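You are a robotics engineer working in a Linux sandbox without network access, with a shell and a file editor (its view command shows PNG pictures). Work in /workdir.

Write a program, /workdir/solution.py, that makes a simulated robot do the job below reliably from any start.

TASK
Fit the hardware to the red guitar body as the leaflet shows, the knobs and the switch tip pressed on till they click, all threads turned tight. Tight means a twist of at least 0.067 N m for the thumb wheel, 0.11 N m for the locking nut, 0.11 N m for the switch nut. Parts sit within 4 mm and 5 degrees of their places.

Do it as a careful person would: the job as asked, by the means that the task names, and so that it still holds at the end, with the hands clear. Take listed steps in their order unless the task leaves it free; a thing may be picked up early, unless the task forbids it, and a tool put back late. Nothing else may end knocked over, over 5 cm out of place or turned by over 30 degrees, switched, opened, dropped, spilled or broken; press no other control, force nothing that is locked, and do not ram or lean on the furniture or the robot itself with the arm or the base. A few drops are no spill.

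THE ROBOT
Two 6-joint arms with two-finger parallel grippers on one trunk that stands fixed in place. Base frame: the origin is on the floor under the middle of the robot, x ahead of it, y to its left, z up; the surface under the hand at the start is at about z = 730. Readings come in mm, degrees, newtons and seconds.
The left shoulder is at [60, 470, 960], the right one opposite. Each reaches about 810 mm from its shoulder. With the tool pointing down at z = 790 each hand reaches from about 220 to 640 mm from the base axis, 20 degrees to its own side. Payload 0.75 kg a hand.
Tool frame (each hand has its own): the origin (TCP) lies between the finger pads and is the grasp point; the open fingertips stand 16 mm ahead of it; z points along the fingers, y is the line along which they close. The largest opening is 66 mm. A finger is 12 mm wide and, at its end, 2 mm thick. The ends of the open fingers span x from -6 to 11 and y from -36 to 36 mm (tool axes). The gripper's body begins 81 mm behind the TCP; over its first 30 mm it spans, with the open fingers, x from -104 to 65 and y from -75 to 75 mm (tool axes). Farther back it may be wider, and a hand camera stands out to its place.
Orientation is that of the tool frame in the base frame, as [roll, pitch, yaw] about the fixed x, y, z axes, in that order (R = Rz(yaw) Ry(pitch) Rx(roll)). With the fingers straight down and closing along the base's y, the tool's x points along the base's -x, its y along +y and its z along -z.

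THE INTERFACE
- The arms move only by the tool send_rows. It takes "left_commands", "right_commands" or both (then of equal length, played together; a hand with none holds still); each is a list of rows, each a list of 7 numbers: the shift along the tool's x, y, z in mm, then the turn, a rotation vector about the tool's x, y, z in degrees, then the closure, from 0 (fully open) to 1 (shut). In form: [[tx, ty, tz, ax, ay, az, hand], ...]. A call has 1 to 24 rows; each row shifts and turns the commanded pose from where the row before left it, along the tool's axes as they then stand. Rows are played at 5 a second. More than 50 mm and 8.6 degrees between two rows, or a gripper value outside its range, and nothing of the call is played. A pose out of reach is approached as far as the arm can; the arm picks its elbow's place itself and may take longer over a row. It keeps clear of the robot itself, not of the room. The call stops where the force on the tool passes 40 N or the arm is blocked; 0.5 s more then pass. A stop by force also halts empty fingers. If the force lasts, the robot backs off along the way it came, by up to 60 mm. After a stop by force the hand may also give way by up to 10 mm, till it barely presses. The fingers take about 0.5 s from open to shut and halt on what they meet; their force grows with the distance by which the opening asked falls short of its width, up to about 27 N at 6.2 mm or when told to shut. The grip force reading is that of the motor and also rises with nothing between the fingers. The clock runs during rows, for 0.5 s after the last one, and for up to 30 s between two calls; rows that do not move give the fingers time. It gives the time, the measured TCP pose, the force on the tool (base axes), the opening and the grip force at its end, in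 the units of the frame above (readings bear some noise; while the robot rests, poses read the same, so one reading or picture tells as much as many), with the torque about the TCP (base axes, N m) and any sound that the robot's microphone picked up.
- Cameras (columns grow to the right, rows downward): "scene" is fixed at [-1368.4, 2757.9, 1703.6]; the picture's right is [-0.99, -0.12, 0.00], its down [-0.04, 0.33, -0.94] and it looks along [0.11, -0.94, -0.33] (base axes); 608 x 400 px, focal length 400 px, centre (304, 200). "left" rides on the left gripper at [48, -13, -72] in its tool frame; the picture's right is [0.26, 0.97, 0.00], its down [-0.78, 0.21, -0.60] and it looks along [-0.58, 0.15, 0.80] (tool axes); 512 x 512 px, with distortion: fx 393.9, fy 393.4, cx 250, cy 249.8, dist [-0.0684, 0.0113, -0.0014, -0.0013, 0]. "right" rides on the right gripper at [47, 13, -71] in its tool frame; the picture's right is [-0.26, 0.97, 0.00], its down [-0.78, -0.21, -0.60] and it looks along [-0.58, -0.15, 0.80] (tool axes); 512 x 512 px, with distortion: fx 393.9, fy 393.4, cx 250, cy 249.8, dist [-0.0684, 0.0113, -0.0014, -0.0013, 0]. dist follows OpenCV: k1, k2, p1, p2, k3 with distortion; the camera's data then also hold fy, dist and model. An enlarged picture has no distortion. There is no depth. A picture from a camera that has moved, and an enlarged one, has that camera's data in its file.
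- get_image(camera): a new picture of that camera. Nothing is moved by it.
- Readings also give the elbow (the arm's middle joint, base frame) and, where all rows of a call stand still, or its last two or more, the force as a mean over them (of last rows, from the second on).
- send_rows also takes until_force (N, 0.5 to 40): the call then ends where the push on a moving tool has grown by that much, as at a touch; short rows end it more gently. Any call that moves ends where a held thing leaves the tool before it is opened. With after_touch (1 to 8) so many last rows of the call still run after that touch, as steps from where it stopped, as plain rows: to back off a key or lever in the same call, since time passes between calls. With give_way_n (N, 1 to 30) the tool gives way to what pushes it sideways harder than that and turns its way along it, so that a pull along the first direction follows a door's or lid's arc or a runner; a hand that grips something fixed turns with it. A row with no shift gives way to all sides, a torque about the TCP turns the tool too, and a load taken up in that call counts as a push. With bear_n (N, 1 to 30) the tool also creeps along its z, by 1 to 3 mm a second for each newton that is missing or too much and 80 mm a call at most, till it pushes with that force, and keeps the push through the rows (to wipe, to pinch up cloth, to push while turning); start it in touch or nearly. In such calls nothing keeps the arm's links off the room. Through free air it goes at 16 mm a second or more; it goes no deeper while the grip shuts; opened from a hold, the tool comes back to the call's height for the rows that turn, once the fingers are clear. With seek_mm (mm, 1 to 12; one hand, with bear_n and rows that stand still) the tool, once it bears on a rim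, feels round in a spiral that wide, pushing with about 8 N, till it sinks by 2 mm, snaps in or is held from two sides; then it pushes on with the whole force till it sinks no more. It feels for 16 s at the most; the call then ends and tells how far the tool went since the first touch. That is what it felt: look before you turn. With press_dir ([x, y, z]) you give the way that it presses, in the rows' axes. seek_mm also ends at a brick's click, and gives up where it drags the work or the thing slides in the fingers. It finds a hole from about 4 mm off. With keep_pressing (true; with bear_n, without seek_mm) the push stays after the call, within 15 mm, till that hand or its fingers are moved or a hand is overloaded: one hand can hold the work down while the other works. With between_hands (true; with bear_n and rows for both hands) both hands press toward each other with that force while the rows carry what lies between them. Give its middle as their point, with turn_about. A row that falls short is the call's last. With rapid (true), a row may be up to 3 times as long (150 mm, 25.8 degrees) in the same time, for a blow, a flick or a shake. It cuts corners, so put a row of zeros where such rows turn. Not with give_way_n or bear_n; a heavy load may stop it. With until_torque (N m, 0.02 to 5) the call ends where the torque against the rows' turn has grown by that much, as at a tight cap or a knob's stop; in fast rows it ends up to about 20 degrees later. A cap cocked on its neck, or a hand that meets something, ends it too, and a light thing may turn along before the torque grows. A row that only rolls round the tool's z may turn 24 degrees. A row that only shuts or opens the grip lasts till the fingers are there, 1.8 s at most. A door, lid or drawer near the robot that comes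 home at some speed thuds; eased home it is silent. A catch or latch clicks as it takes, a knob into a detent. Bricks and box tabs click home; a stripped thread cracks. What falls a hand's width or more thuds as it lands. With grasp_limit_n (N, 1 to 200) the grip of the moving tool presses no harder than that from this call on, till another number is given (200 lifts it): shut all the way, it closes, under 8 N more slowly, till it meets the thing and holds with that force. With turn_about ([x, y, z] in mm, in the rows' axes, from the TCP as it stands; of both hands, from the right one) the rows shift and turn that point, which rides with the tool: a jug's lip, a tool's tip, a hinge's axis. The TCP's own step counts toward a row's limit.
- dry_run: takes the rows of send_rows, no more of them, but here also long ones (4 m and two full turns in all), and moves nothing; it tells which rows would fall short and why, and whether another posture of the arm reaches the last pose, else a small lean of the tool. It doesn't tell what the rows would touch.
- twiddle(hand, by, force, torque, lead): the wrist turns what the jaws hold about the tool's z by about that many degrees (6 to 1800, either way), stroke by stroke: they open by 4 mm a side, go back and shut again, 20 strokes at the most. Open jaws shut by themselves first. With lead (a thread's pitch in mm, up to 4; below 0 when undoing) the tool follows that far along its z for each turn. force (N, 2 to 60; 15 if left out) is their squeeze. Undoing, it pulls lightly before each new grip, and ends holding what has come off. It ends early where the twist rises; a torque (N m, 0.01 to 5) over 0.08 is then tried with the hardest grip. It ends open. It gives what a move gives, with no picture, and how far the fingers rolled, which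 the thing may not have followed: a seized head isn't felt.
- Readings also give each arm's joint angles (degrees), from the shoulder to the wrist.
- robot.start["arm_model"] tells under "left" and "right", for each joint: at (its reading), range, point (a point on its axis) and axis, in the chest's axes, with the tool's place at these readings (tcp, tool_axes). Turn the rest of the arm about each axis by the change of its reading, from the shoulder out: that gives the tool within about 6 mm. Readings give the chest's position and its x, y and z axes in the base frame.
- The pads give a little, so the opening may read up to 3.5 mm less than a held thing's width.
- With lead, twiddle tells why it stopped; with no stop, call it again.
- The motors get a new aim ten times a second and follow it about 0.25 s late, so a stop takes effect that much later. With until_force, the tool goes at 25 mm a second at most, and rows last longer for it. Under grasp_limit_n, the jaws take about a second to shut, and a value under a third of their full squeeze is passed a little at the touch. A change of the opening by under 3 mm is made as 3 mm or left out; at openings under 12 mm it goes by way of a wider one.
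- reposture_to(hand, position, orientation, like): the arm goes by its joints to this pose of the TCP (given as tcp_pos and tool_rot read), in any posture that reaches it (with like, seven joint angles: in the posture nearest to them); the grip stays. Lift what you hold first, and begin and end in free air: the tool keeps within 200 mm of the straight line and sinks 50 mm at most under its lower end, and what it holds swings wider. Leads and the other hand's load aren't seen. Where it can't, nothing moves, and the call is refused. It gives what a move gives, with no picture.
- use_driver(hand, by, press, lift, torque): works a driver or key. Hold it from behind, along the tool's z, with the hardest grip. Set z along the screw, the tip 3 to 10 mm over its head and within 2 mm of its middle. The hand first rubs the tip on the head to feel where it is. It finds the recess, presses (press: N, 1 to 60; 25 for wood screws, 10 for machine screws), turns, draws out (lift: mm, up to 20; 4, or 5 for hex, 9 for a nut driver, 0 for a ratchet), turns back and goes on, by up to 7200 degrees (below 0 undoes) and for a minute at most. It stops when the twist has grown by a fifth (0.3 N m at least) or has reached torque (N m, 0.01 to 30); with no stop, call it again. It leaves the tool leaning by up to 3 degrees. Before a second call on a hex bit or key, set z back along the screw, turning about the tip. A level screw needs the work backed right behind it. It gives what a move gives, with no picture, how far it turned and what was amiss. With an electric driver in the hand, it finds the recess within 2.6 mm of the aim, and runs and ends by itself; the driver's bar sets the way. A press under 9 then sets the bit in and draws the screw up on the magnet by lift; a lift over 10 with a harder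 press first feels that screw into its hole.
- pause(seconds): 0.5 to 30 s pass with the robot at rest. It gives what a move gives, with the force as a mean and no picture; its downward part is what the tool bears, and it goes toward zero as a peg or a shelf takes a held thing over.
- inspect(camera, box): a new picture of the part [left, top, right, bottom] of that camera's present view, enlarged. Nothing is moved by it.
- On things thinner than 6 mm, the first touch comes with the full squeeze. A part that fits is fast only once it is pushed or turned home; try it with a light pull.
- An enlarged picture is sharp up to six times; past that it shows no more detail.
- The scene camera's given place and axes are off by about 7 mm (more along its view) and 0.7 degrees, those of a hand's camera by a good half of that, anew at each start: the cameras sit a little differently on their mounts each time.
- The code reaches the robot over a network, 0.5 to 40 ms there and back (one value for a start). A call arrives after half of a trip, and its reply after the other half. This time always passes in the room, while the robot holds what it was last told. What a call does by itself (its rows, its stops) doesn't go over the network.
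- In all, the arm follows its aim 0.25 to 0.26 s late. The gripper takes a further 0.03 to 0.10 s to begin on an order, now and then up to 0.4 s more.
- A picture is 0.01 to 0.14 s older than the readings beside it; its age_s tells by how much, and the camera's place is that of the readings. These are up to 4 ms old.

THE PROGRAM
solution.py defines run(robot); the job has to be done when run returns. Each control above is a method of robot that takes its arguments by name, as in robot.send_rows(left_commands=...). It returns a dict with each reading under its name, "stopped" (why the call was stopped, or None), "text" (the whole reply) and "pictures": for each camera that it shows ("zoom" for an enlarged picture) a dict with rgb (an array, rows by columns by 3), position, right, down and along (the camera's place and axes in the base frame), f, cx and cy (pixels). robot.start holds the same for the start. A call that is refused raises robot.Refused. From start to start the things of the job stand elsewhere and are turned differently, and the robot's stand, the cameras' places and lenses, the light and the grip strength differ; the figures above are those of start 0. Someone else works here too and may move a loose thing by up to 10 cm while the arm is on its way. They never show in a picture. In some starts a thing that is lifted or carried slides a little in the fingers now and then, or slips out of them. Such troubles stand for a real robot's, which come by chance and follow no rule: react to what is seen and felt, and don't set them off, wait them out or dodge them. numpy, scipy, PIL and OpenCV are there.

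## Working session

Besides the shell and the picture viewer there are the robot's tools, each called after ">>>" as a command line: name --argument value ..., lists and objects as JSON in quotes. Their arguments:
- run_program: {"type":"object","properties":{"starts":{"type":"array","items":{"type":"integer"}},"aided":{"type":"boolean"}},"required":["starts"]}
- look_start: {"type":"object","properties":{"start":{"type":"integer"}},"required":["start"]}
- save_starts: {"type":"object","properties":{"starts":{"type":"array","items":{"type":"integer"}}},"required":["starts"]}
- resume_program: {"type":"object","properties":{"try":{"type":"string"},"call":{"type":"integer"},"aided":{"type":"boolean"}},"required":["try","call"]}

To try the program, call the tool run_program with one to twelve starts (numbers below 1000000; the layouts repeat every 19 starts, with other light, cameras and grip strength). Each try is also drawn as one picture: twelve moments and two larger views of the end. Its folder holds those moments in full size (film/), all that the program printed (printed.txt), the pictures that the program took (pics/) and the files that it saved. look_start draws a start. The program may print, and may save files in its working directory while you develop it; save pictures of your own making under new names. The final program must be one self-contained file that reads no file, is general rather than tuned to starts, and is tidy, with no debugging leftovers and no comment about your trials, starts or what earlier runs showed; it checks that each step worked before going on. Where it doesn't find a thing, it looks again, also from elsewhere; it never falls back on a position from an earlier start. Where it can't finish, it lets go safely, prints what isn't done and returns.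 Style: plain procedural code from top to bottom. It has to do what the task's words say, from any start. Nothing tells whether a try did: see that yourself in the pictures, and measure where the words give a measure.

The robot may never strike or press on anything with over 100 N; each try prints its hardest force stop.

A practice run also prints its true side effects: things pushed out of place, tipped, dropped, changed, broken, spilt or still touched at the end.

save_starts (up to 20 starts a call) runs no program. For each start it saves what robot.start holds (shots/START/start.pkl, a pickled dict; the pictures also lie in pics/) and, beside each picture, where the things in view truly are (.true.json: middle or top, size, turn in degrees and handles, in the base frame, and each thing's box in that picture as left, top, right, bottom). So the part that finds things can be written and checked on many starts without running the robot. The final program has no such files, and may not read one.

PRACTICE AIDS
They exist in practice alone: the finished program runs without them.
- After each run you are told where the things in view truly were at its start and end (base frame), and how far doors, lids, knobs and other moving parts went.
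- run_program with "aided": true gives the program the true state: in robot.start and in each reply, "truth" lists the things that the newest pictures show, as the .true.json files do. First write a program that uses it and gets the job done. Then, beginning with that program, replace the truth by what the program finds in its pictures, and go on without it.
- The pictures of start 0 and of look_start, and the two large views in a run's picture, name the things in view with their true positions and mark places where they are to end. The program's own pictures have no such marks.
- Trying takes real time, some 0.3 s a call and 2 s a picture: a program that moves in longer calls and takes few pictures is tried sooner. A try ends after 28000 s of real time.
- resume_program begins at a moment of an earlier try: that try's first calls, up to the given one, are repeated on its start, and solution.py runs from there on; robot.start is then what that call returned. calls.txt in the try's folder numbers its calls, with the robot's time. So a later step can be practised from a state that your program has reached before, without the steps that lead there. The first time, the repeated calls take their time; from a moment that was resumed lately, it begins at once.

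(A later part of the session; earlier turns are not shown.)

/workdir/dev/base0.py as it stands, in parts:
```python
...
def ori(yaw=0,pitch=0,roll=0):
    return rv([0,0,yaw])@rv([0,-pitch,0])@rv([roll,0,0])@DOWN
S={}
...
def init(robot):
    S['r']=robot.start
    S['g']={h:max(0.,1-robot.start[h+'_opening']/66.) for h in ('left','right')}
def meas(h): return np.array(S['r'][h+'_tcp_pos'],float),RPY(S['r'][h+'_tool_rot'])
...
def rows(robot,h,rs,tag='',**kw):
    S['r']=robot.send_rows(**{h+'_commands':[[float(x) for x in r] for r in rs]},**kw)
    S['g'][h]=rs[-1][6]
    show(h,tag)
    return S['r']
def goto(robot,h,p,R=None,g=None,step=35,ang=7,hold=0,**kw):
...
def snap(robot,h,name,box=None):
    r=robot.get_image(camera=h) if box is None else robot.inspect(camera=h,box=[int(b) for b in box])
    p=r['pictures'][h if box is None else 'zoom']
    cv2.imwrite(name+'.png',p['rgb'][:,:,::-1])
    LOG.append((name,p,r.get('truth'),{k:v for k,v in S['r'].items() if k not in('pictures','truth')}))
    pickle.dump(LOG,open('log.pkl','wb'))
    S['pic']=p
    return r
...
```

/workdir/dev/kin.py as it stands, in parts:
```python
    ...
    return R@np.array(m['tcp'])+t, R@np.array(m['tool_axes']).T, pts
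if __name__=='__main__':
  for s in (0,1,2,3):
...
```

>>> run_program --starts '[0]' --aided true

```text
start 0: the program ran to its end; ended at 42 s after 57 calls; force stops 0; side effects: none; picture: runs/004_start0/film.png
truly, at the start (base frame, mm): open-coil pickup middle [470.0, 300.0, 742.0], turned -76.0 degrees; pickup ring middle [571.0, -372.0, 749.0], turned -79.0 degrees; covered pickup middle [360.0, 238.0, 742.0], turned -64.0 degrees; pickup ring middle [590.0, -470.0, 749.0], turned -79.0 degrees; guitar bridge middle [630.0, 283.0, 736.0], turned -60.0 degrees; tailpiece middle [742.0, 251.0, 737.0], turned -118.0 degrees; switch washer middle [479.0, -370.0, 748.0], turned -79.0 degrees; thumb wheel middle [417.0, -367.0, 749.0], turned -79.0 degrees; locking nut middle [438.0, -477.0, 746.0], turned -79.0 degrees; thumb wheel middle [428.0, -422.0, 749.0], turned -79.0 degrees; locking nut middle [449.0, -532.0, 746.0], turned -79.0 degrees; volume knob middle [358.0, -379.0, 747.0], turned -79.0 degrees; volume knob middle [380.0, -489.0, 747.0], turned -79.0 degrees; tone knob middle [369.0, -434.0, 747.0], turned -79.0 degrees; tone knob middle [390.0, -544.0, 747.0], turned -79.0 degrees; switch nut middle [492.0, -438.0, 751.0], turned -79.0 degrees
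truly, at the end (base frame, mm): open-coil pickup middle [470.0, 300.0, 742.0], turned -76.0 degrees; pickup ring middle [571.0, -372.0, 749.0], turned -79.0 degrees; covered pickup middle [360.0, 238.0, 742.0], turned -64.0 degrees; pickup ring middle [590.0, -470.0, 749.0], turned -79.0 degrees; guitar bridge middle [630.0, 283.0, 736.0], turned -60.0 degrees; tailpiece middle [742.0, 251.0, 737.0], turned -118.0 degrees; switch tip middle [504.0, -502.0, 749.0], turned -79.0 degrees; guitar body middle [557.0, -30.0, 770.0], turned -90.0 degrees; valve middle [453.0, 475.0, 779.0], turned -90.0 degrees; scrap tray middle [583.0, 460.0, 746.0], turned -90.0 degrees; valve holder middle [453.0, 475.0, 739.0], turned -90.0 degrees; parts board middle [492.0, -438.0, 740.0], turned -79.0 degrees; leaflet middle [827.0, -30.0, 863.0], turned -90.0 degrees; burnt valve middle [486.0, 644.0, 833.0], turned -90.0 degrees; valve cage middle [486.0, 690.0, 855.0], turned -90.0 degrees; valve middle [486.0, 702.0, 833.0], turned -90.0 degrees
sx right p [498.1, -420.5, 844.9] [-180.0, -0.5, -179.7] F [3.7, -0.2, 0.5] M [-0.06, 0.11, 0.04] o 65.9 0.0 stop None t 26.4 {}
sx right p [496.8, -420.5, 844.0] [-179.9, -0.7, -179.7] F [5.3, 0.3, 0.2] M [-0.06, 0.26, 0.02] o 65.9 0.1 stop None t 27.2 {}
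sx right p [495.5, -420.6, 842.7] [-179.9, -0.9, -179.7] F [4.5, 0.9, 0.4] M [-0.06, 0.21, 0.01] o 65.9 0.0 stop None t 27.9 {}
sy right p [495.5, -420.7, 842.7] [-179.9, -0.9, -179.7] F [2.6, 0.5, 0.2] M [-0.02, 0.17, 0.05] o 65.9 0.1 stop None t 28.6 {}
sy right p [495.5, -420.7, 842.6] [-179.9, -0.9, -179.7] F [3.3, -0.1, 0.9] M [-0.07, 0.17, 0.01] o 65.9 0.1 stop None t 29.4 {}
sy right p [495.4, -420.7, 842.6] [-179.9, -0.9, -179.8] F [3.4, -0.4, 0.1] M [-0.06, 0.19, 0.02] o 65.9 0.0 stop None t 30.1 {}
sy right p [495.4, -420.7, 842.6] [-179.9, -0.9, -179.8] F [3.0, 0.3, 0.6] M [-0.06, 0.19, 0.03] o 65.9 0.0 stop None t 30.9 {}
sy right p [495.3, -420.5, 842.6] [-179.9, -0.9, -179.9] F [3.4, -0.2, -0.6] M [-0.06, 0.06, 0.01] o 65.9 0.1 stop None t 31.6 {}
sy right p [495.3, -420.4, 842.6] [-179.9, -0.9, -179.9] F [3.3, -0.6, -0.9] M [-0.03, 0.21, -0.01] o 65.9 0.0 stop None t 32.3 {}
sz right p [495.1, -418.9, 842.6] [-179.9, -0.9, -179.9] F [2.8, 0.5, -0.1] M [-0.07, 0.17, 0.02] o 65.9 0.1 stop None t 33.1 {}
sz right p [495.1, -418.9, 842.6] [-179.9, -0.9, -179.9] F [2.8, 0.1, -0.7] M [-0.03, 0.06, -0.01] o 65.9 0.0 stop None t 33.8 {}
sz right p [495.1, -418.8, 842.6] [-179.9, -0.9, -179.9] F [2.7, 0.0, -1.4] M [-0.03, 0.05, -0.03] o 65.9 0.1 stop None t 34.6 {}
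sz right p [495.0, -418.8, 842.6] [-179.9, -0.9, -179.9] F [2.2, -0.2, -1.2] M [-0.01, -0.11, 0.05] o 65.9 0.0 stop None t 35.3 {}
sz right p [494.9, -418.8, 842.7] [-179.9, -0.9, -179.9] F [2.4, 0.0, -1.6] M [-0.02, -0.25, 0.02] o 65.9 0.1 stop None t 36.0 {}
sz right p [494.2, -419.1, 843.0] [-179.9, -1.0, -179.9] F [1.6, 0.4, -3.2] M [0.03, -0.25, 0.04] o 65.9 0.0 stop None t 36.8 {}
goto [ 450. -400.  950.] err [ 1.7  1.1 -2.3] [ 0.   0.1 -0.1] right p [451.7, -398.9, 947.7] [-180.0, -0.1, 179.9] F [5.9, 1.7, -0.5] M [0.12, -0.2, 0.01] o 65.9 0.1 stop None t 38.1 {}
goto [ 480. -130.  880.] err [-2.7 -0.9  5.8] [-0.3 -0.5  0.2] right p [477.3, -130.9, 885.8] [-179.7, 0.5, -179.8] F [-8.3, -7.0, -0.2] M [0.17, -0.1, -0.03] o 65.9 0.2 stop None t 40.3 {}
goto [ 480. -130.  880.] err [1.3 0.2 0.1] [-0.2 -0.3 -0.1] right p [481.3, -129.8, 880.1] [-179.8, 0.3, 179.9] F [1.2, 1.5, 1.7] M [-0.21, 0.15, -0.02] o 0.0 20.8 stop None t 41.7 {}
```

```bash
cd /workdir; head -22 runs/004_start0/printed.txt; cat > dev/mont.py <<'EOF'
import sys,cv2,numpy as np
def mont(files,out,cols=3,size=512):
    ims=[]
    for f in files:
        im=cv2.imread(f) if isinstance(f,str) else f
        im=cv2.resize(im,(size,size),interpolation=cv2.INTER_AREA if im.shape[0]>size else cv2.INTER_CUBIC)
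        if isinstance(f,str): cv2.putText(im,f.split('/')[-1][:-4],(4,14),0,0.5,(255,0,255),1)
        ims.append(im)
    while len(ims)%cols: ims.append(np.zeros_like(ims[0]))
    cv2.imwrite(out,np.vstack([np.hstack(ims[i:i+cols]) for i in range(0,len(ims),cols)]))
if __name__=='__main__':
    mont(sys.argv[4:],sys.argv[1],int(sys.argv[2]),int(sys.argv[3]))
EOF
cd runs/004_start0; python3 ../../dev/mont.py ../../pics/m1.png 4 400 b1.png b1_open.png b1_bridge.png b1_tail.png b2.png b2_cov.png b2_open.png b3.png b3_tail.png b4.png b4_bridge.png l0.png;  python3 ../../dev/mont.py ../../pics/m2.png 4 400 l1.png c1.png c1_*.png c2.png g1.png g2.png
```

```text
goto [ 350.  300. 1000.] err [ 1.4 -0.1 -1.9] [-0.3  0.4  0.1] left p [351.4, 299.9, 998.1] [-179.7, -0.4, -179.9] F [7.3, -4.0, 1.9] M [0.17, 0.12, 0.01] o 65.9 0.0 stop None t 2.6 {}
goto [480. 300. 900.] err [-8.5 -1.5  2.8] [-0.4  0.3  0. ] left p [471.5, 298.5, 902.8] [-179.6, -0.3, -180.0] F [-6.6, 2.6, 0.5] M [0.0, 0.2, 0.02] o 65.9 0.1 stop None t 4.1 {}
goto [330. 250. 880.] err [ 8.3  0.6 -3.4] [ 0.   0.2 -0.2] left p [338.3, 250.6, 876.6] [180.0, -0.2, 179.8] F [6.4, -4.5, -0.9] M [0.07, 0.13, 0.05] o 65.9 0.0 stop None t 5.8 {}
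goto [330. 250. 950.] err [-4.4  3.4 -4.3] [0.7 0.1 0.2] left p [325.6, 253.4, 945.7] [179.3, -0.1, -179.8] F [-0.2, 0.6, -4.9] M [-0.04, -0.1, -0.02] o 65.9 0.0 stop None t 7.1 {}
goto [660. 270. 830.] err [ 2.4 -4.   9.6] [-0.63 -0.25 -0.06] left p [662.4, 266.0, 839.6] [-179.4, 25.4, 165.2] F [-12.3, 3.7, 0.7] M [-0.03, -0.17, -0.01] o 65.9 0.0 stop None t 9.9 {}
goto [600. 270. 830.] err [ 2.5  0.3 -0.3] [-0.08 -0.29  0.1 ] left p [602.5, 270.3, 829.7] [-180.0, 0.3, 165.1] F [-14.3, 6.0, 0.1] M [-0.01, -0.12, -0.03] o 65.9 0.0 stop None t 11.3 {}
goto [500. 270. 950.] err [ 0.4 -0.4 -7. ] [ 0.2  0.3 -0.3] left p [500.4, 269.6, 943.0] [179.8, -0.3, 179.7] F [9.9, -4.2, -0.2] M [-0.04, -0.19, -0.02] o 65.9 0.0 stop None t 13.0 {}
goto [ 400. -400. 1000.] err [-0.8 -2.2  0. ] [-0.3  0.6 -0.1] right p [399.2, -402.2, 1000.0] [-179.7, -0.6, 179.9] F [-5.1, -1.2, -0.9] M [-0.02, 0.26, -0.01] o 65.9 0.0 stop None t 14.5 {}
goto [ 560. -100.  930.] err [-1.2  1.8 -0.5] [-0.57 -0.1   0.13] right p [558.8, -98.2, 929.5] [-179.2, 44.9, -159.3] F [-5.3, -4.7, 0.4] M [-0.12, 0.16, -0.1] o 65.9 0.1 stop None t 17.1 {}
goto [ 560. -100.  930.] err [ 2.  -0.1  1.3] [ 0.16 -0.7   0.17] right p [562.0, -100.1, 931.3] [-179.8, 40.7, -154.7] F [-7.2, -6.3, -0.2] M [0.15, -0.14, 0.09] o 65.9 0.1 stop None t 17.9 {}
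goto [ 400. -400.  950.] err [ 2.2  3.9 -2.1] [ 0.3  0.5 -0.1] right p [402.2, -396.1, 947.9] [179.7, -0.5, 179.9] F [6.5, 1.3, -1.3] M [-0.05, -0.18, -0.01] o 65.9 0.1 stop None t 20.5 {}
goto [ 400. -440.  850.] err [-0.2 -0.4  6.2] [ 0.4 -0.5 -0.1] right p [399.8, -440.4, 856.2] [179.6, 0.5, 179.9] F [0.7, -0.8, 3.4] M [-0.05, 0.18, 0.04] o 65.9 0.0 stop None t 21.8 {}
goto [ 500. -420.  850.] err [-2.2 -0.3 -4.4] [-0.   0.1  0.3] right p [497.8, -420.3, 845.6] [-180.0, -0.1, -179.7] F [-6.6, -0.5, -0.7] M [0.07, -0.18, -0.02] o 65.9 0.1 stop None t 23.4 {}
sx right p [498.7, -420.4, 845.4] [-180.0, -0.4, -179.7] F [-3.3, -1.1, 0.4] M [-0.01, -0.17, 0.03] o 65.9 0.0 stop None t 24.2 {}
sx right p [498.6, -420.4, 845.3] [-180.0, -0.4, -179.7] F [0.6, -0.1, 1.2] M [-0.04, 0.01, 0.02] o 65.9 0.0 stop None t 24.9 {}
sx right p [498.6, -420.4, 845.3] [-180.0, -0.4, -179.7] F [-0.3, 0.4, 1.1] M [-0.05, 0.01, 0.03] o 65.9 0.0 stop None t 25.7 {}
sx right p [498.1, -420.5, 844.9] [-180.0, -0.5, -179.7] F [3.7, -0.2, 0.5] M [-0.06, 0.11, 0.04] o 65.9 0.0 stop None t 26.4 {}
sx right p [496.8, -420.5, 844.0] [-179.9, -0.7, -179.7] F [5.3, 0.3, 0.2] M [-0.06, 0.26, 0.02] o 65.9 0.1 stop None t 27.2 {}
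sx right p [495.5, -420.6, 842.7] [-179.9, -0.9, -179.7] F [4.5, 0.9, 0.4] M [-0.06, 0.21, 0.01] o 65.9 0.0 stop None t 27.9 {}
sy right p [495.5, -420.7, 842.7] [-179.9, -0.9, -179.7] F [2.6, 0.5, 0.2] M [-0.02, 0.17, 0.05] o 65.9 0.1 stop None t 28.6 {}
sy right p [495.5, -420.7, 842.6] [-179.9, -0.9, -179.7] F [3.3, -0.1, 0.9] M [-0.07, 0.17, 0.01] o 65.9 0.1 stop None t 29.4 {}
sy right p [495.4, -420.7, 842.6] [-179.9, -0.9, -179.8] F [3.4, -0.4, 0.1] M [-0.06, 0.19, 0.02] o 65.9 0.0 stop None t 30.1 {}
```

View /workdir/pics/m1.png

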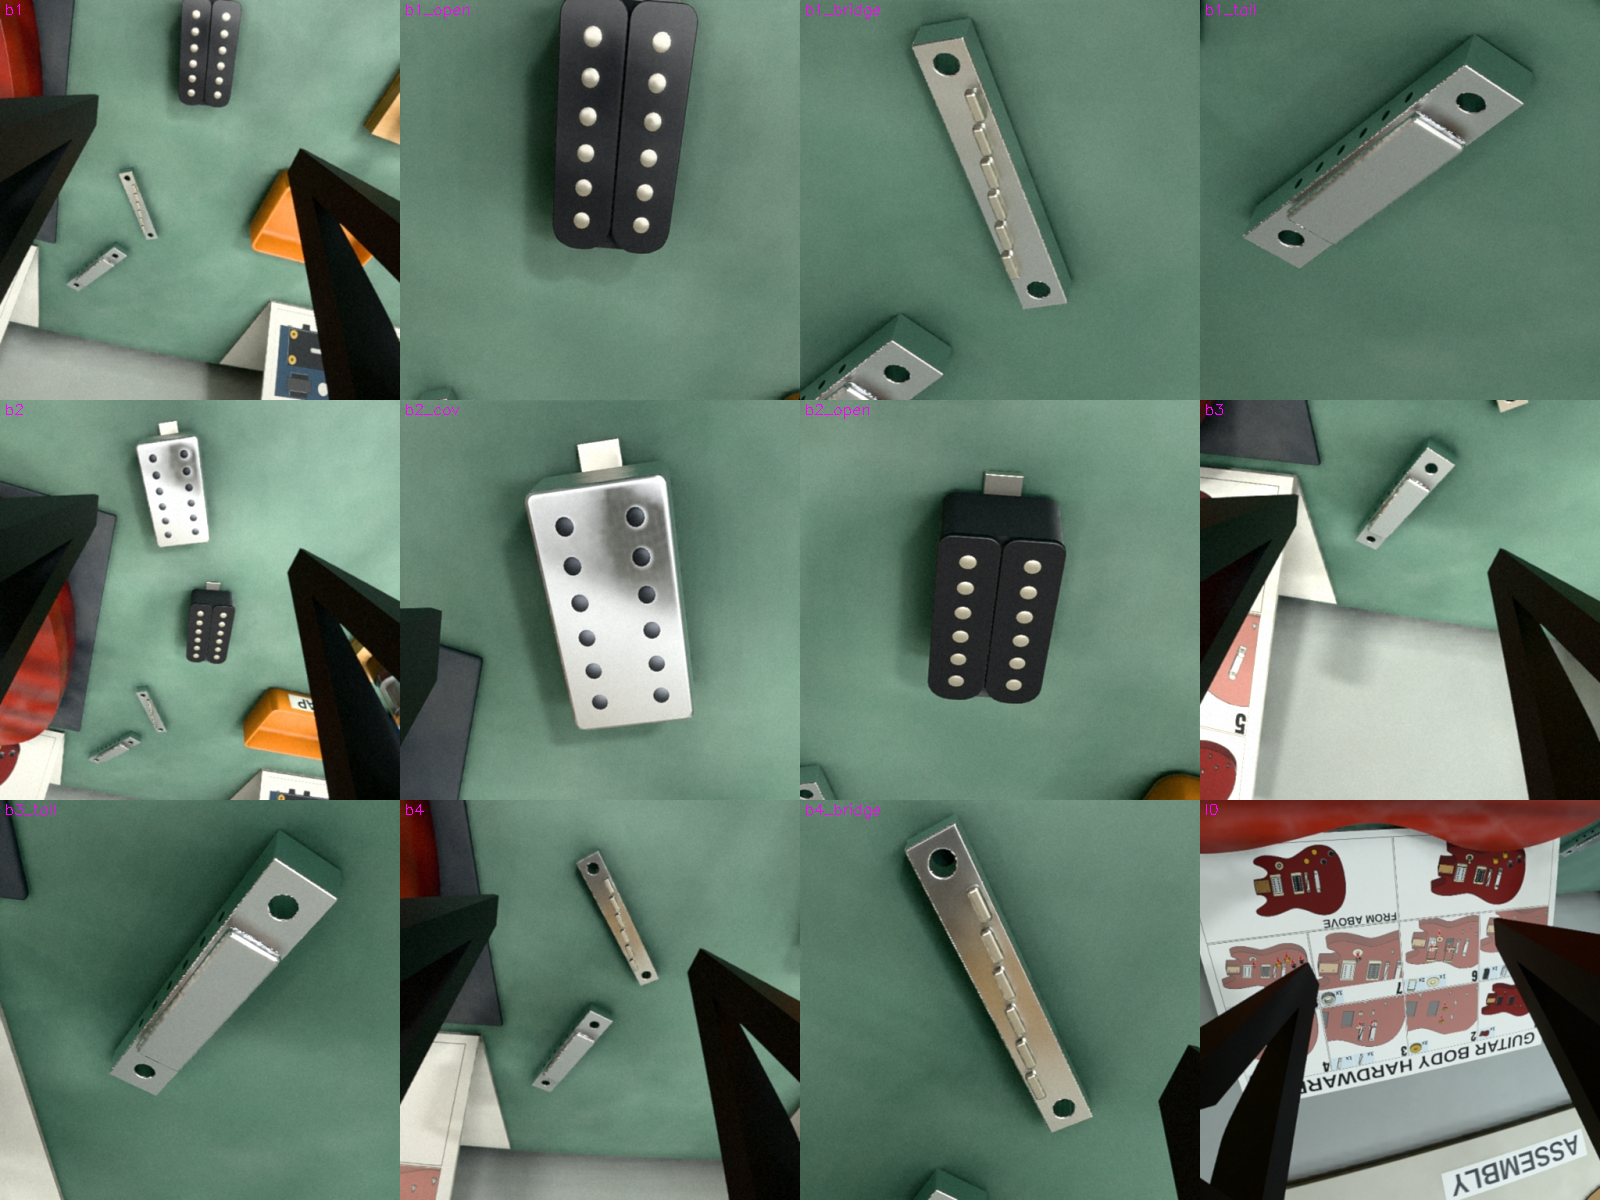

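View /workdir/pics/m2.png

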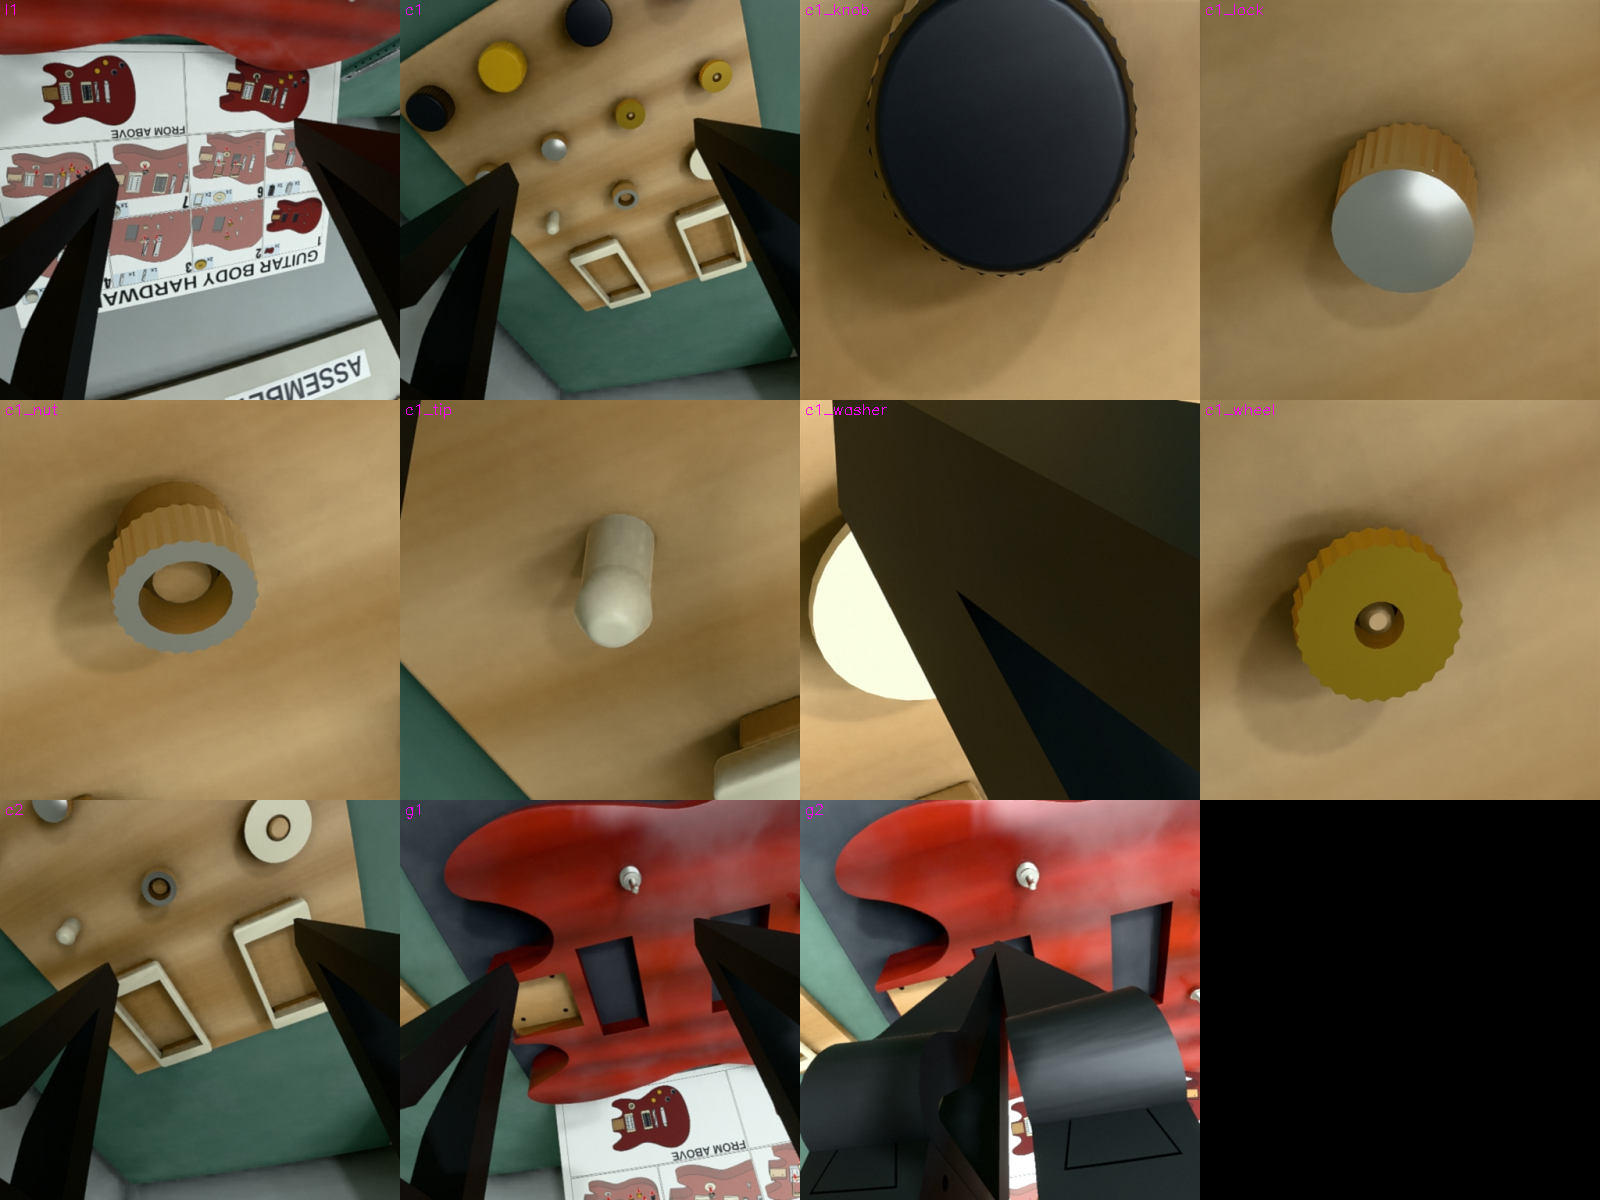

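```bash
cd /workdir; cat dev/base0.py > solution.py; cat >> solution.py <<'EOF'
def run(robot):
    init(robot)
    goto(robot,'left',[350,300,1000],ori(0,0))
    goto(robot,'right',[400,-400,1000],ori(0,0))
    goto(robot,'right',[540,-130,940],ori(25,35),hold=3)
    snap(robot,'right','l0'); pic=S['pic']
    k=0
    for y in (60,170,280):
        for x in (30,150,270,390):
            snap(robot,'right','lz%02d'%k,[x-10,y,min(511,x+120),y+130]); k+=1
    goto(robot,'right',[550,-138,850],ori(0,8),g=1,hold=3)
    snap(robot,'right','g1')
    goto(robot,'right',[552,-138,800],ori(0,5),hold=3)
    snap(robot,'right','g2')
    goto(robot,'right',[552,-138,760],ori(0,5),step=5,until_force=8)
    rows(robot,'right',[[0,0,-4,0,0,0,1],[0,0,0,0,0,0,1]])
    snap(robot,'right','g3')
    for i in range(8):
        rows(robot,'right',[[4,0,0,0,0,0,1]]*3,'pull')
        if S['r']['stopped']: break
    snap(robot,'right','g4')
    p,R=meas('right')
    goto(robot,'right',p+[10,0,0])
    goto(robot,'right',p+[10,0,80])
    goto(robot,'right',[400,-150,950],ori(0,0),g=0,hold=3)
    r=snap(robot,'right','g5')
    print([t for t in r['truth'] if 'guitar' in t['name']])
EOF
```

```text
(no output)
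```

>>> run_program --starts '[0]' --aided true

```text
start 0: the program ran to its end; ended at 27 s after 36 calls; force stops 0; side effects: none; picture: runs/005_start0/film.png
truly, at the start (base frame, mm): open-coil pickup middle [470.0, 300.0, 742.0], turned -76.0 degrees; pickup ring middle [571.0, -372.0, 749.0], turned -79.0 degrees; covered pickup middle [360.0, 238.0, 742.0], turned -64.0 degrees; pickup ring middle [590.0, -470.0, 749.0], turned -79.0 degrees; guitar bridge middle [630.0, 283.0, 736.0], turned -60.0 degrees; tailpiece middle [742.0, 251.0, 737.0], turned -118.0 degrees; switch washer middle [479.0, -370.0, 748.0], turned -79.0 degrees; thumb wheel middle [417.0, -367.0, 749.0], turned -79.0 degrees; locking nut middle [438.0, -477.0, 746.0], turned -79.0 degrees; thumb wheel middle [428.0, -422.0, 749.0], turned -79.0 degrees; locking nut middle [449.0, -532.0, 746.0], turned -79.0 degrees; volume knob middle [358.0, -379.0, 747.0], turned -79.0 degrees; volume knob middle [380.0, -489.0, 747.0], turned -79.0 degrees; tone knob middle [369.0, -434.0, 747.0], turned -79.0 degrees; tone knob middle [390.0, -544.0, 747.0], turned -79.0 degrees; switch nut middle [492.0, -438.0, 751.0], turned -79.0 degrees
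truly, at the end (base frame, mm): open-coil pickup middle [470.0, 300.0, 742.0], turned -76.0 degrees; pickup ring middle [571.0, -372.0, 749.0], turned -79.0 degrees; covered pickup middle [360.0, 238.0, 742.0], turned -64.0 degrees; pickup ring middle [590.0, -470.0, 749.0], turned -79.0 degrees; guitar bridge middle [630.0, 283.0, 736.0], turned -60.0 degrees; tailpiece middle [742.0, 251.0, 737.0], turned -118.0 degrees; switch washer middle [479.0, -370.0, 748.0], turned -79.0 degrees; thumb wheel middle [417.0, -367.0, 749.0], turned -79.0 degrees; guitar body middle [526.0, -38.0, 770.0], turned -98.0 degrees; valve middle [453.0, 475.0, 779.0], turned -90.0 degrees; valve holder middle [453.0, 475.0, 739.0], turned -90.0 degrees; parts board middle [492.0, -438.0, 740.0], turned -79.0 degrees; scrap tray middle [583.0, 460.0, 746.0], turned -90.0 degrees; burnt valve middle [486.0, 644.0, 833.0], turned -90.0 degrees; valve cage middle [486.0, 690.0, 855.0], turned -90.0 degrees
1.4 21.5] [-0.1   0.2  -0.21] right p [553.2, -136.6, 781.5] [-179.9, 4.8, 179.8] F [-7.2, -6.0, 0.2] M [0.09, -0.2, 0.02] o 0.0 20.6 stop stopped in row 6 (right hand): the force on the tool changed by as much as was asked; the commanded pose now lies on the row's line, as far along as the tool got t 13.4 {'stopped in row 6 (right hand)': "the force on the tool changed by as much as was asked; the commanded pose now lies on the row's line, as far along as the tool got"}
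 right p [552.7, -137.0, 781.5] [-179.8, 4.7, 179.8] F [3.0, 2.0, -2.6] M [0.09, -0.21, 0.04] o 0.0 20.6 stop None t 14.3 {}
pull right p [543.9, -142.4, 780.8] [-179.8, 4.6, 179.5] F [14.0, 8.8, 0.6] M [-0.08, 0.21, -0.01] o 0.0 20.4 stop None t 15.5 {}
pull right p [535.0, -144.0, 780.8] [-179.9, 4.8, 179.2] F [12.7, 7.3, 1.8] M [-0.11, 0.22, 0.02] o 0.0 20.4 stop None t 16.7 {}
pull right p [527.9, -144.9, 781.1] [179.8, 5.4, 179.0] F [18.4, 10.4, -2.2] M [-0.12, 0.26, -0.03] o 0.0 20.5 stop None t 17.8 {}
pull right p [519.8, -147.9, 782.5] [179.6, 5.8, 178.4] F [18.5, 9.2, -2.9] M [-0.11, 0.13, -0.08] o 0.0 20.9 stop None t 18.9 {}
pull right p [512.7, -150.1, 784.9] [179.3, 6.3, 177.7] F [19.5, 8.5, -0.7] M [-0.04, 0.08, -0.06] o 0.0 20.7 stop None t 20.1 {}
pull right p [503.9, -151.1, 785.6] [179.1, 6.7, 177.3] F [19.8, 8.9, 0.1] M [-0.14, 0.18, -0.1] o 0.0 20.3 stop None t 21.2 {}
pull right p [493.6, -151.4, 786.3] [179.0, 6.8, 177.1] F [19.1, 7.6, 0.8] M [-0.12, 0.1, -0.07] o 0.0 20.6 stop None t 22.4 {}
pull right p [483.4, -151.8, 786.3] [178.8, 7.0, 176.7] F [18.7, 8.6, -2.4] M [0.0, 0.19, -0.15] o 0.0 20.8 stop None t 23.5 {}
goto [ 493.4 -151.8  786.3] err [-11.1   0.6   0.4] [-0.76  0.84  1.11] right p [482.3, -151.2, 786.7] [179.6, 6.2, 177.9] F [-2.4, -6.9, 3.3] M [0.13, -0.24, 0.07] o 0.0 20.9 stop None t 24.3 {}
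goto [ 493.4 -151.8  866.3] err [-17.7  13.1 -21.5] [-1.25  2.22  1.88] right p [475.7, -138.7, 844.8] [-179.1, 4.0, 179.9] F [1.0, 0.8, -3.8] M [0.09, -0.21, 0.07] o 0.0 20.5 stop None t 25.4 {}
goto [ 400. -150.  950.] err [ 5.2 -1.3  5.9] [ 0.5 -0.8  0. ] right p [405.2, -151.3, 955.9] [179.5, 0.8, 180.0] F [7.2, 6.5, -0.7] M [0.11, -0.25, 0.01] o 65.9 0.1 stop None t 27.4 {}
[{'name': 'guitar bridge', 'centre': [630.0, 283.0, 736.0], 'size': [13.0, 87.0, 12.0], 'yaw': -60.0, 'tilt': 0, 'foot_top_z': [730.0, 742.0]}, {'name': 'guitar body', 'centre': [526.0, -38.0, 770.0], 'size': [426.0, 314.0, 72.0], 'yaw': -98.0, 'tilt': 0, 'foot_top_z': [734.0, 806.0]}]
```

```bash
cd /workdir/runs/005_start0; python3 - <<'EOF'
import sys; sys.path.insert(0,'/workdir/dev')
from mont import *
ims=[cv2.rotate(cv2.imread('lz%02d.png'%k),cv2.ROTATE_180) for k in range(11,-1,-1)]
mont(ims,'/workdir/pics/m1.png',4,480)
mont(['g1.png','g2.png','g3.png','g4.png','g5.png','l0.png'],'/workdir/pics/m2.png',3,400)
EOF
```

```text
(no output)
```

View /workdir/pics/m1.png

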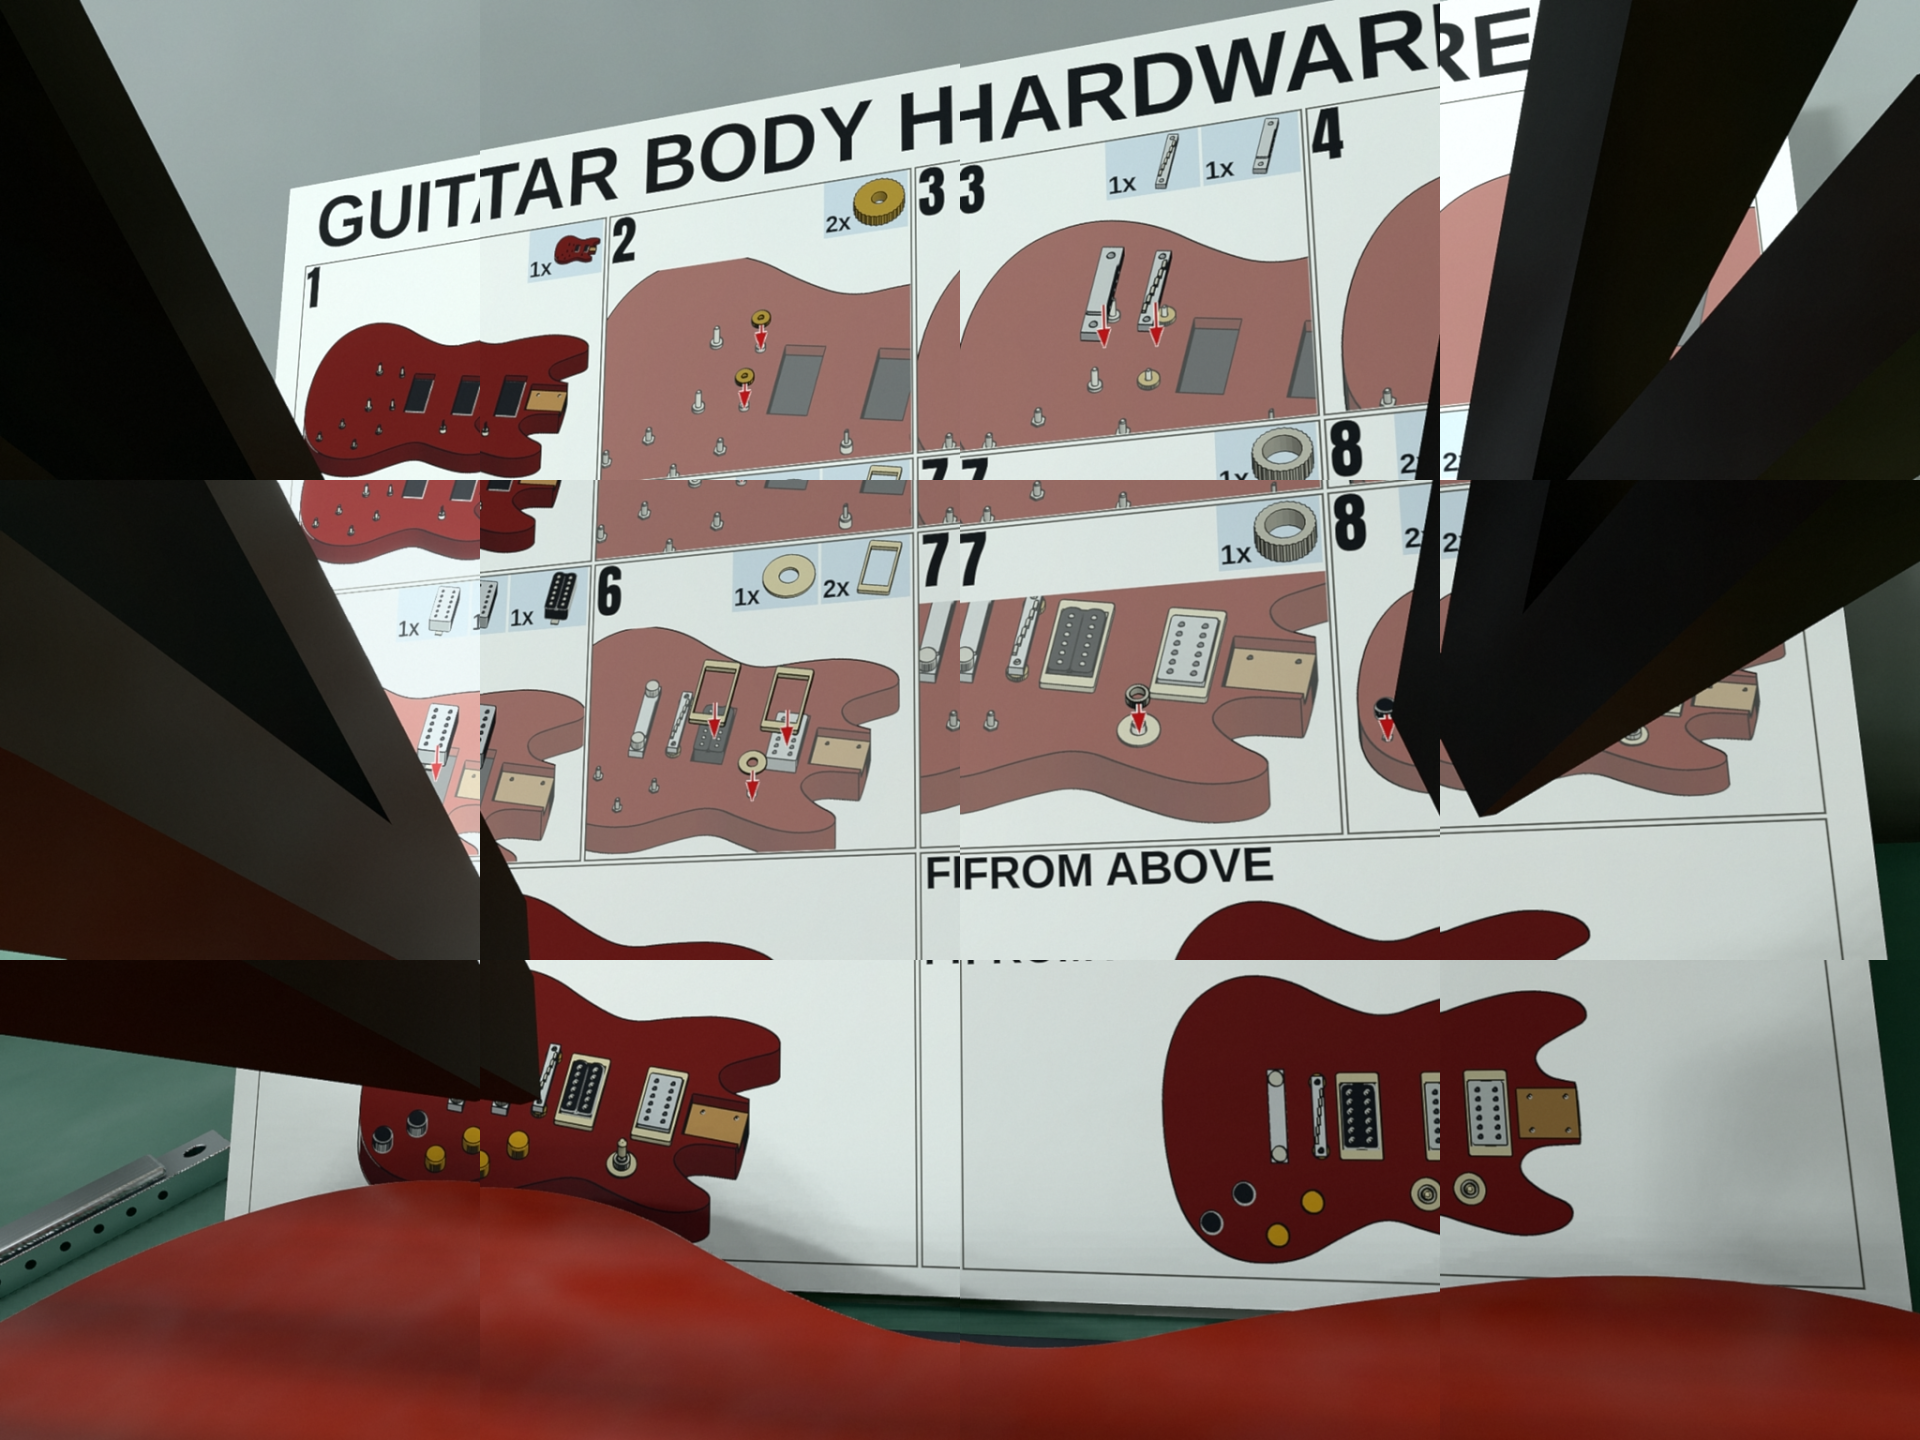

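View /workdir/pics/m2.png

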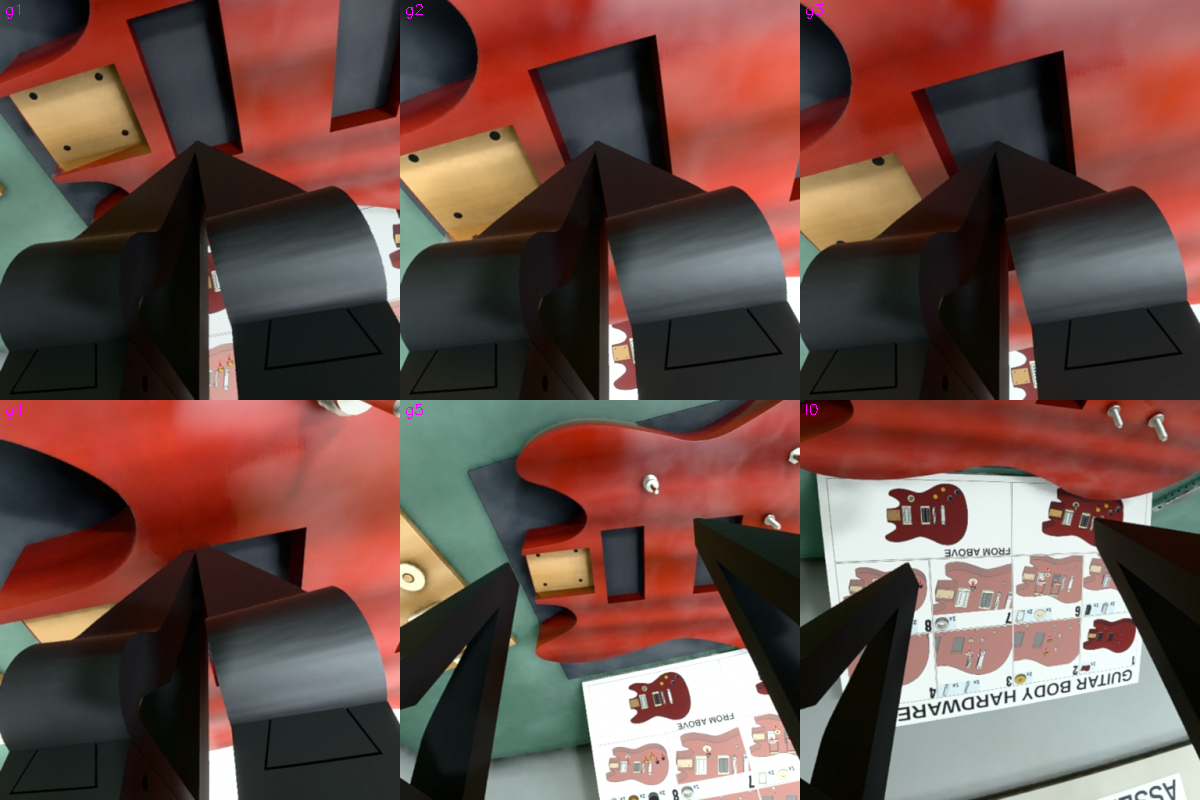

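```bash
cd /workdir; cat dev/base0.py > solution.py; cat >> solution.py <<'EOF'
def run(robot):
    init(robot)
    goto(robot,'left',[250,20,950],ori(0,-20),hold=3)
    snap(robot,'left','e0')
    goto(robot,'left',[350,300,1000],ori(0,0))
    goto(robot,'left',[300,150,900],ori(-90,0),hold=3)
    snap(robot,'left','e1')
    goto(robot,'left',[350,300,1000],ori(0,0))
    snap(robot,'scene','s1',[40,120,140,220])
    snap(robot,'scene','s2',[30,60,260,290])
    k=0
    for p,o in [([480,100,900],ori(-30,0)),([450,80,860],ori(0,0)),([420,60,860],ori(-40,10)),([520,60,860],ori(-50,20)),([560,40,860],ori(-45,35)),([460,0,880],ori(-60,20)),([500,150,860],ori(-90,0)),([520,100,860],ori(-110,10)),([380,40,950],ori(-20,0))]:
        goto(robot,'left',p,o,hold=3)
        snap(robot,'left','L%02d'%k); k+=1
    goto(robot,'left',[350,300,1000],ori(0,0))
    k=0
    for p,o in [([400,-200,950],ori(20,0)),([450,-110,900],ori(10,0)),([450,-110,860],ori(60,0)),([480,-150,860],ori(90,0)),([520,-80,870],ori(45,20)),([560,-40,860],ori(45,35)),([440,-20,860],ori(60,20)),([520,-200,870],ori(110,0)),([380,-50,930],ori(0,0))]:
        goto(robot,'right',p,o,hold=3)
        snap(robot,'right','R%02d'%k); k+=1
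    goto(robot,'right',[300,-200,900],ori(0,-25),hold=3)
    snap(robot,'right','e2')
EOF
```

```text
(no output)
```

>>> run_program --starts '[1]' --aided true

```text
start 1: the program ran to its end; ended at 60 s after 47 calls; force stops 0; side effects: none; picture: runs/006_start1/film.png
truly, at the start (base frame, mm): open-coil pickup middle [457.0, 289.0, 742.0], turned -76.0 degrees; pickup ring middle [597.0, -354.0, 749.0], turned -75.0 degrees; covered pickup middle [340.0, 271.0, 742.0], turned -114.0 degrees; pickup ring middle [624.0, -450.0, 749.0], turned -75.0 degrees; tailpiece middle [652.0, 321.0, 737.0], turned -116.0 degrees; switch washer middle [505.0, -358.0, 748.0], turned -75.0 degrees; thumb wheel middle [443.0, -361.0, 749.0], turned -75.0 degrees; locking nut middle [473.0, -469.0, 746.0], turned -75.0 degrees; thumb wheel middle [458.0, -415.0, 749.0], turned -75.0 degrees; locking nut middle [488.0, -523.0, 746.0], turned -75.0 degrees; volume knob middle [386.0, -377.0, 747.0], turned -75.0 degrees; volume knob middle [415.0, -485.0, 747.0], turned -75.0 degrees; tone knob middle [401.0, -431.0, 747.0], turned -75.0 degrees; tone knob middle [430.0, -539.0, 747.0], turned -75.0 degrees; switch nut middle [524.0, -426.0, 751.0], turned -75.0 degrees; switch tip middle [541.0, -488.0, 749.0], turned -75.0 degrees
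truly, at the end (base frame, mm): open-coil pickup middle [457.0, 289.0, 742.0], turned -76.0 degrees; pickup ring middle [597.0, -354.0, 749.0], turned -75.0 degrees; covered pickup middle [340.0, 271.0, 742.0], turned -114.0 degrees; pickup ring middle [624.0, -450.0, 749.0], turned -75.0 degrees; guitar bridge middle [590.0, 253.0, 736.0], turned -97.0 degrees; tailpiece middle [652.0, 321.0, 737.0], turned -116.0 degrees; switch washer middle [505.0, -358.0, 748.0], turned -75.0 degrees; volume knob middle [386.0, -377.0, 747.0], turned -75.0 degrees; tone knob middle [401.0, -431.0, 747.0], turned -75.0 degrees; valve middle [453.0, 475.0, 779.0], turned -90.0 degrees; valve holder middle [453.0, 475.0, 739.0], turned -90.0 degrees; guitar body middle [557.0, -30.0, 770.0], turned -90.0 degrees; parts board middle [524.0, -426.0, 740.0], turned -75.0 degrees; thumb nut middle [514.0, 602.0, 895.0], turned -90.0 degrees; scrap tray middle [583.0, 460.0, 746.0], turned -90.0 degrees; burnt valve middle [486.0, 644.0, 833.0], turned -90.0 degrees
o 66.0 0.0 stop None t 26.6 {}
goto [520. 100. 860.] err [ 0.9  0.2 13.8] [-0.4  -1.11  0.21] left p [520.9, 100.2, 873.8] [178.8, 10.0, 70.0] F [-12.8, 9.2, -0.8] M [-0.07, -0.21, 0.05] o 66.0 0.0 stop None t 28.7 {}
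goto [380.  40. 950.] err [ -2.3   0.3 -14.3] [ 1.04  0.79 -0.41] left p [377.7, 40.3, 935.7] [179.3, -1.1, 159.6] F [5.1, -6.7, -2.4] M [-0.13, 0.03, 0.01] o 66.0 0.1 stop None t 32.5 {}
goto [ 350.  300. 1000.] err [ 1.7 -1.4  5.8] [-1.6  -0.6  -0.21] left p [351.7, 298.6, 1005.8] [-178.4, 0.6, 179.8] F [4.6, -3.7, 0.8] M [-0.06, -0.23, -0.01] o 66.0 0.0 stop None t 34.7 {}
goto [ 400. -200.  950.] err [-1.8 -2.8 -1.2] [-0.29  0.21 -0.3 ] right p [398.2, -202.8, 948.8] [-179.8, -0.3, -160.3] F [-3.7, -3.6, -1.3] M [-0.12, 0.16, -0.02] o 66.0 0.1 stop None t 37.2 {}
goto [ 450. -110.  900.] err [1.9 1.9 1.6] [-0.21  0.06  0.6 ] right p [451.9, -108.1, 901.6] [-179.8, -0.1, -169.4] F [-9.6, -8.7, -1.8] M [0.13, -0.14, 0.0] o 66.0 0.1 stop None t 39.2 {}
goto [ 450. -110.  860.] err [2.6 2.8 3.3] [ 0.51 -0.52 -0.2 ] right p [452.6, -107.2, 863.3] [-179.8, 0.7, -120.2] F [2.5, 2.2, 2.6] M [-0.15, 0.09, 0.01] o 66.0 0.0 stop None t 42.1 {}
goto [ 480. -150.  860.] err [-1.4  0.4 -6.5] [-0.3  0.4 -0.3] right p [478.6, -149.6, 853.5] [179.6, -0.3, -90.3] F [2.1, 1.5, -0.6] M [0.09, -0.13, -0.02] o 66.0 0.1 stop None t 44.3 {}
goto [520. -80. 870.] err [-2.5 -3.   2.1] [-0.21  0.21  0.3 ] right p [517.5, -83.0, 872.1] [-180.0, 19.7, -134.7] F [-7.5, -6.2, 0.6] M [-0.04, 0.19, -0.01] o 66.0 0.0 stop None t 46.9 {}
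goto [560. -40. 860.] err [ 1.4 -0.6 -0.4] [-0.32 -0.03  0.03] right p [561.4, -40.6, 859.6] [-179.7, 34.8, -134.8] F [-9.0, -8.2, 1.0] M [-0.16, 0.06, 0.01] o 66.0 0.0 stop None t 48.7 {}
goto [440. -20. 860.] err [ -1.    2.5 -11.3] [-0.43  0.25 -0.1 ] right p [439.0, -17.5, 848.7] [-180.0, 19.5, -120.1] F [8.4, 10.1, -3.1] M [0.16, -0.05, -0.07] o 66.0 0.0 stop None t 50.7 {}
goto [ 520. -200.  870.] err [-0.3 -0.6  8.6] [ 1.04  0.06 -0.2 ] right p [519.7, -200.6, 878.6] [-179.7, 1.0, -70.2] F [-1.6, -2.1, -0.4] M [0.11, 0.01, -0.02] o 66.0 0.0 stop None t 53.5 {}
goto [380. -50. 930.] err [-0.6 -1.1 -1.4] [-0.4 -0.7  0.3] right p [379.4, -51.1, 928.6] [-179.6, 0.7, -179.7] F [-6.7, -8.4, -1.8] M [0.11, -0.06, 0.04] o 66.0 0.0 stop None t 58.0 {}
goto [ 300. -200.  900.] err [ 2.2  2.3 -4.1] [-0.18  0.2  -0.12] right p [302.2, -197.7, 895.9] [-179.8, -25.2, 179.8] F [6.0, 5.6, -2.2] M [-0.01, -0.11, 0.03] o 66.0 0.1 stop None t 60.2 {}
```

```bash
cd /workdir/runs/006_start1; python3 ../../dev/mont.py ../../pics/m1.png 3 450 e0.png e1.png e2.png s1.png s2.png L08.png; python3 ../../dev/mont.py ../../pics/m2.png 4 400 L0[0-7].png R0[0-7].png
```

```text
(no output)
```

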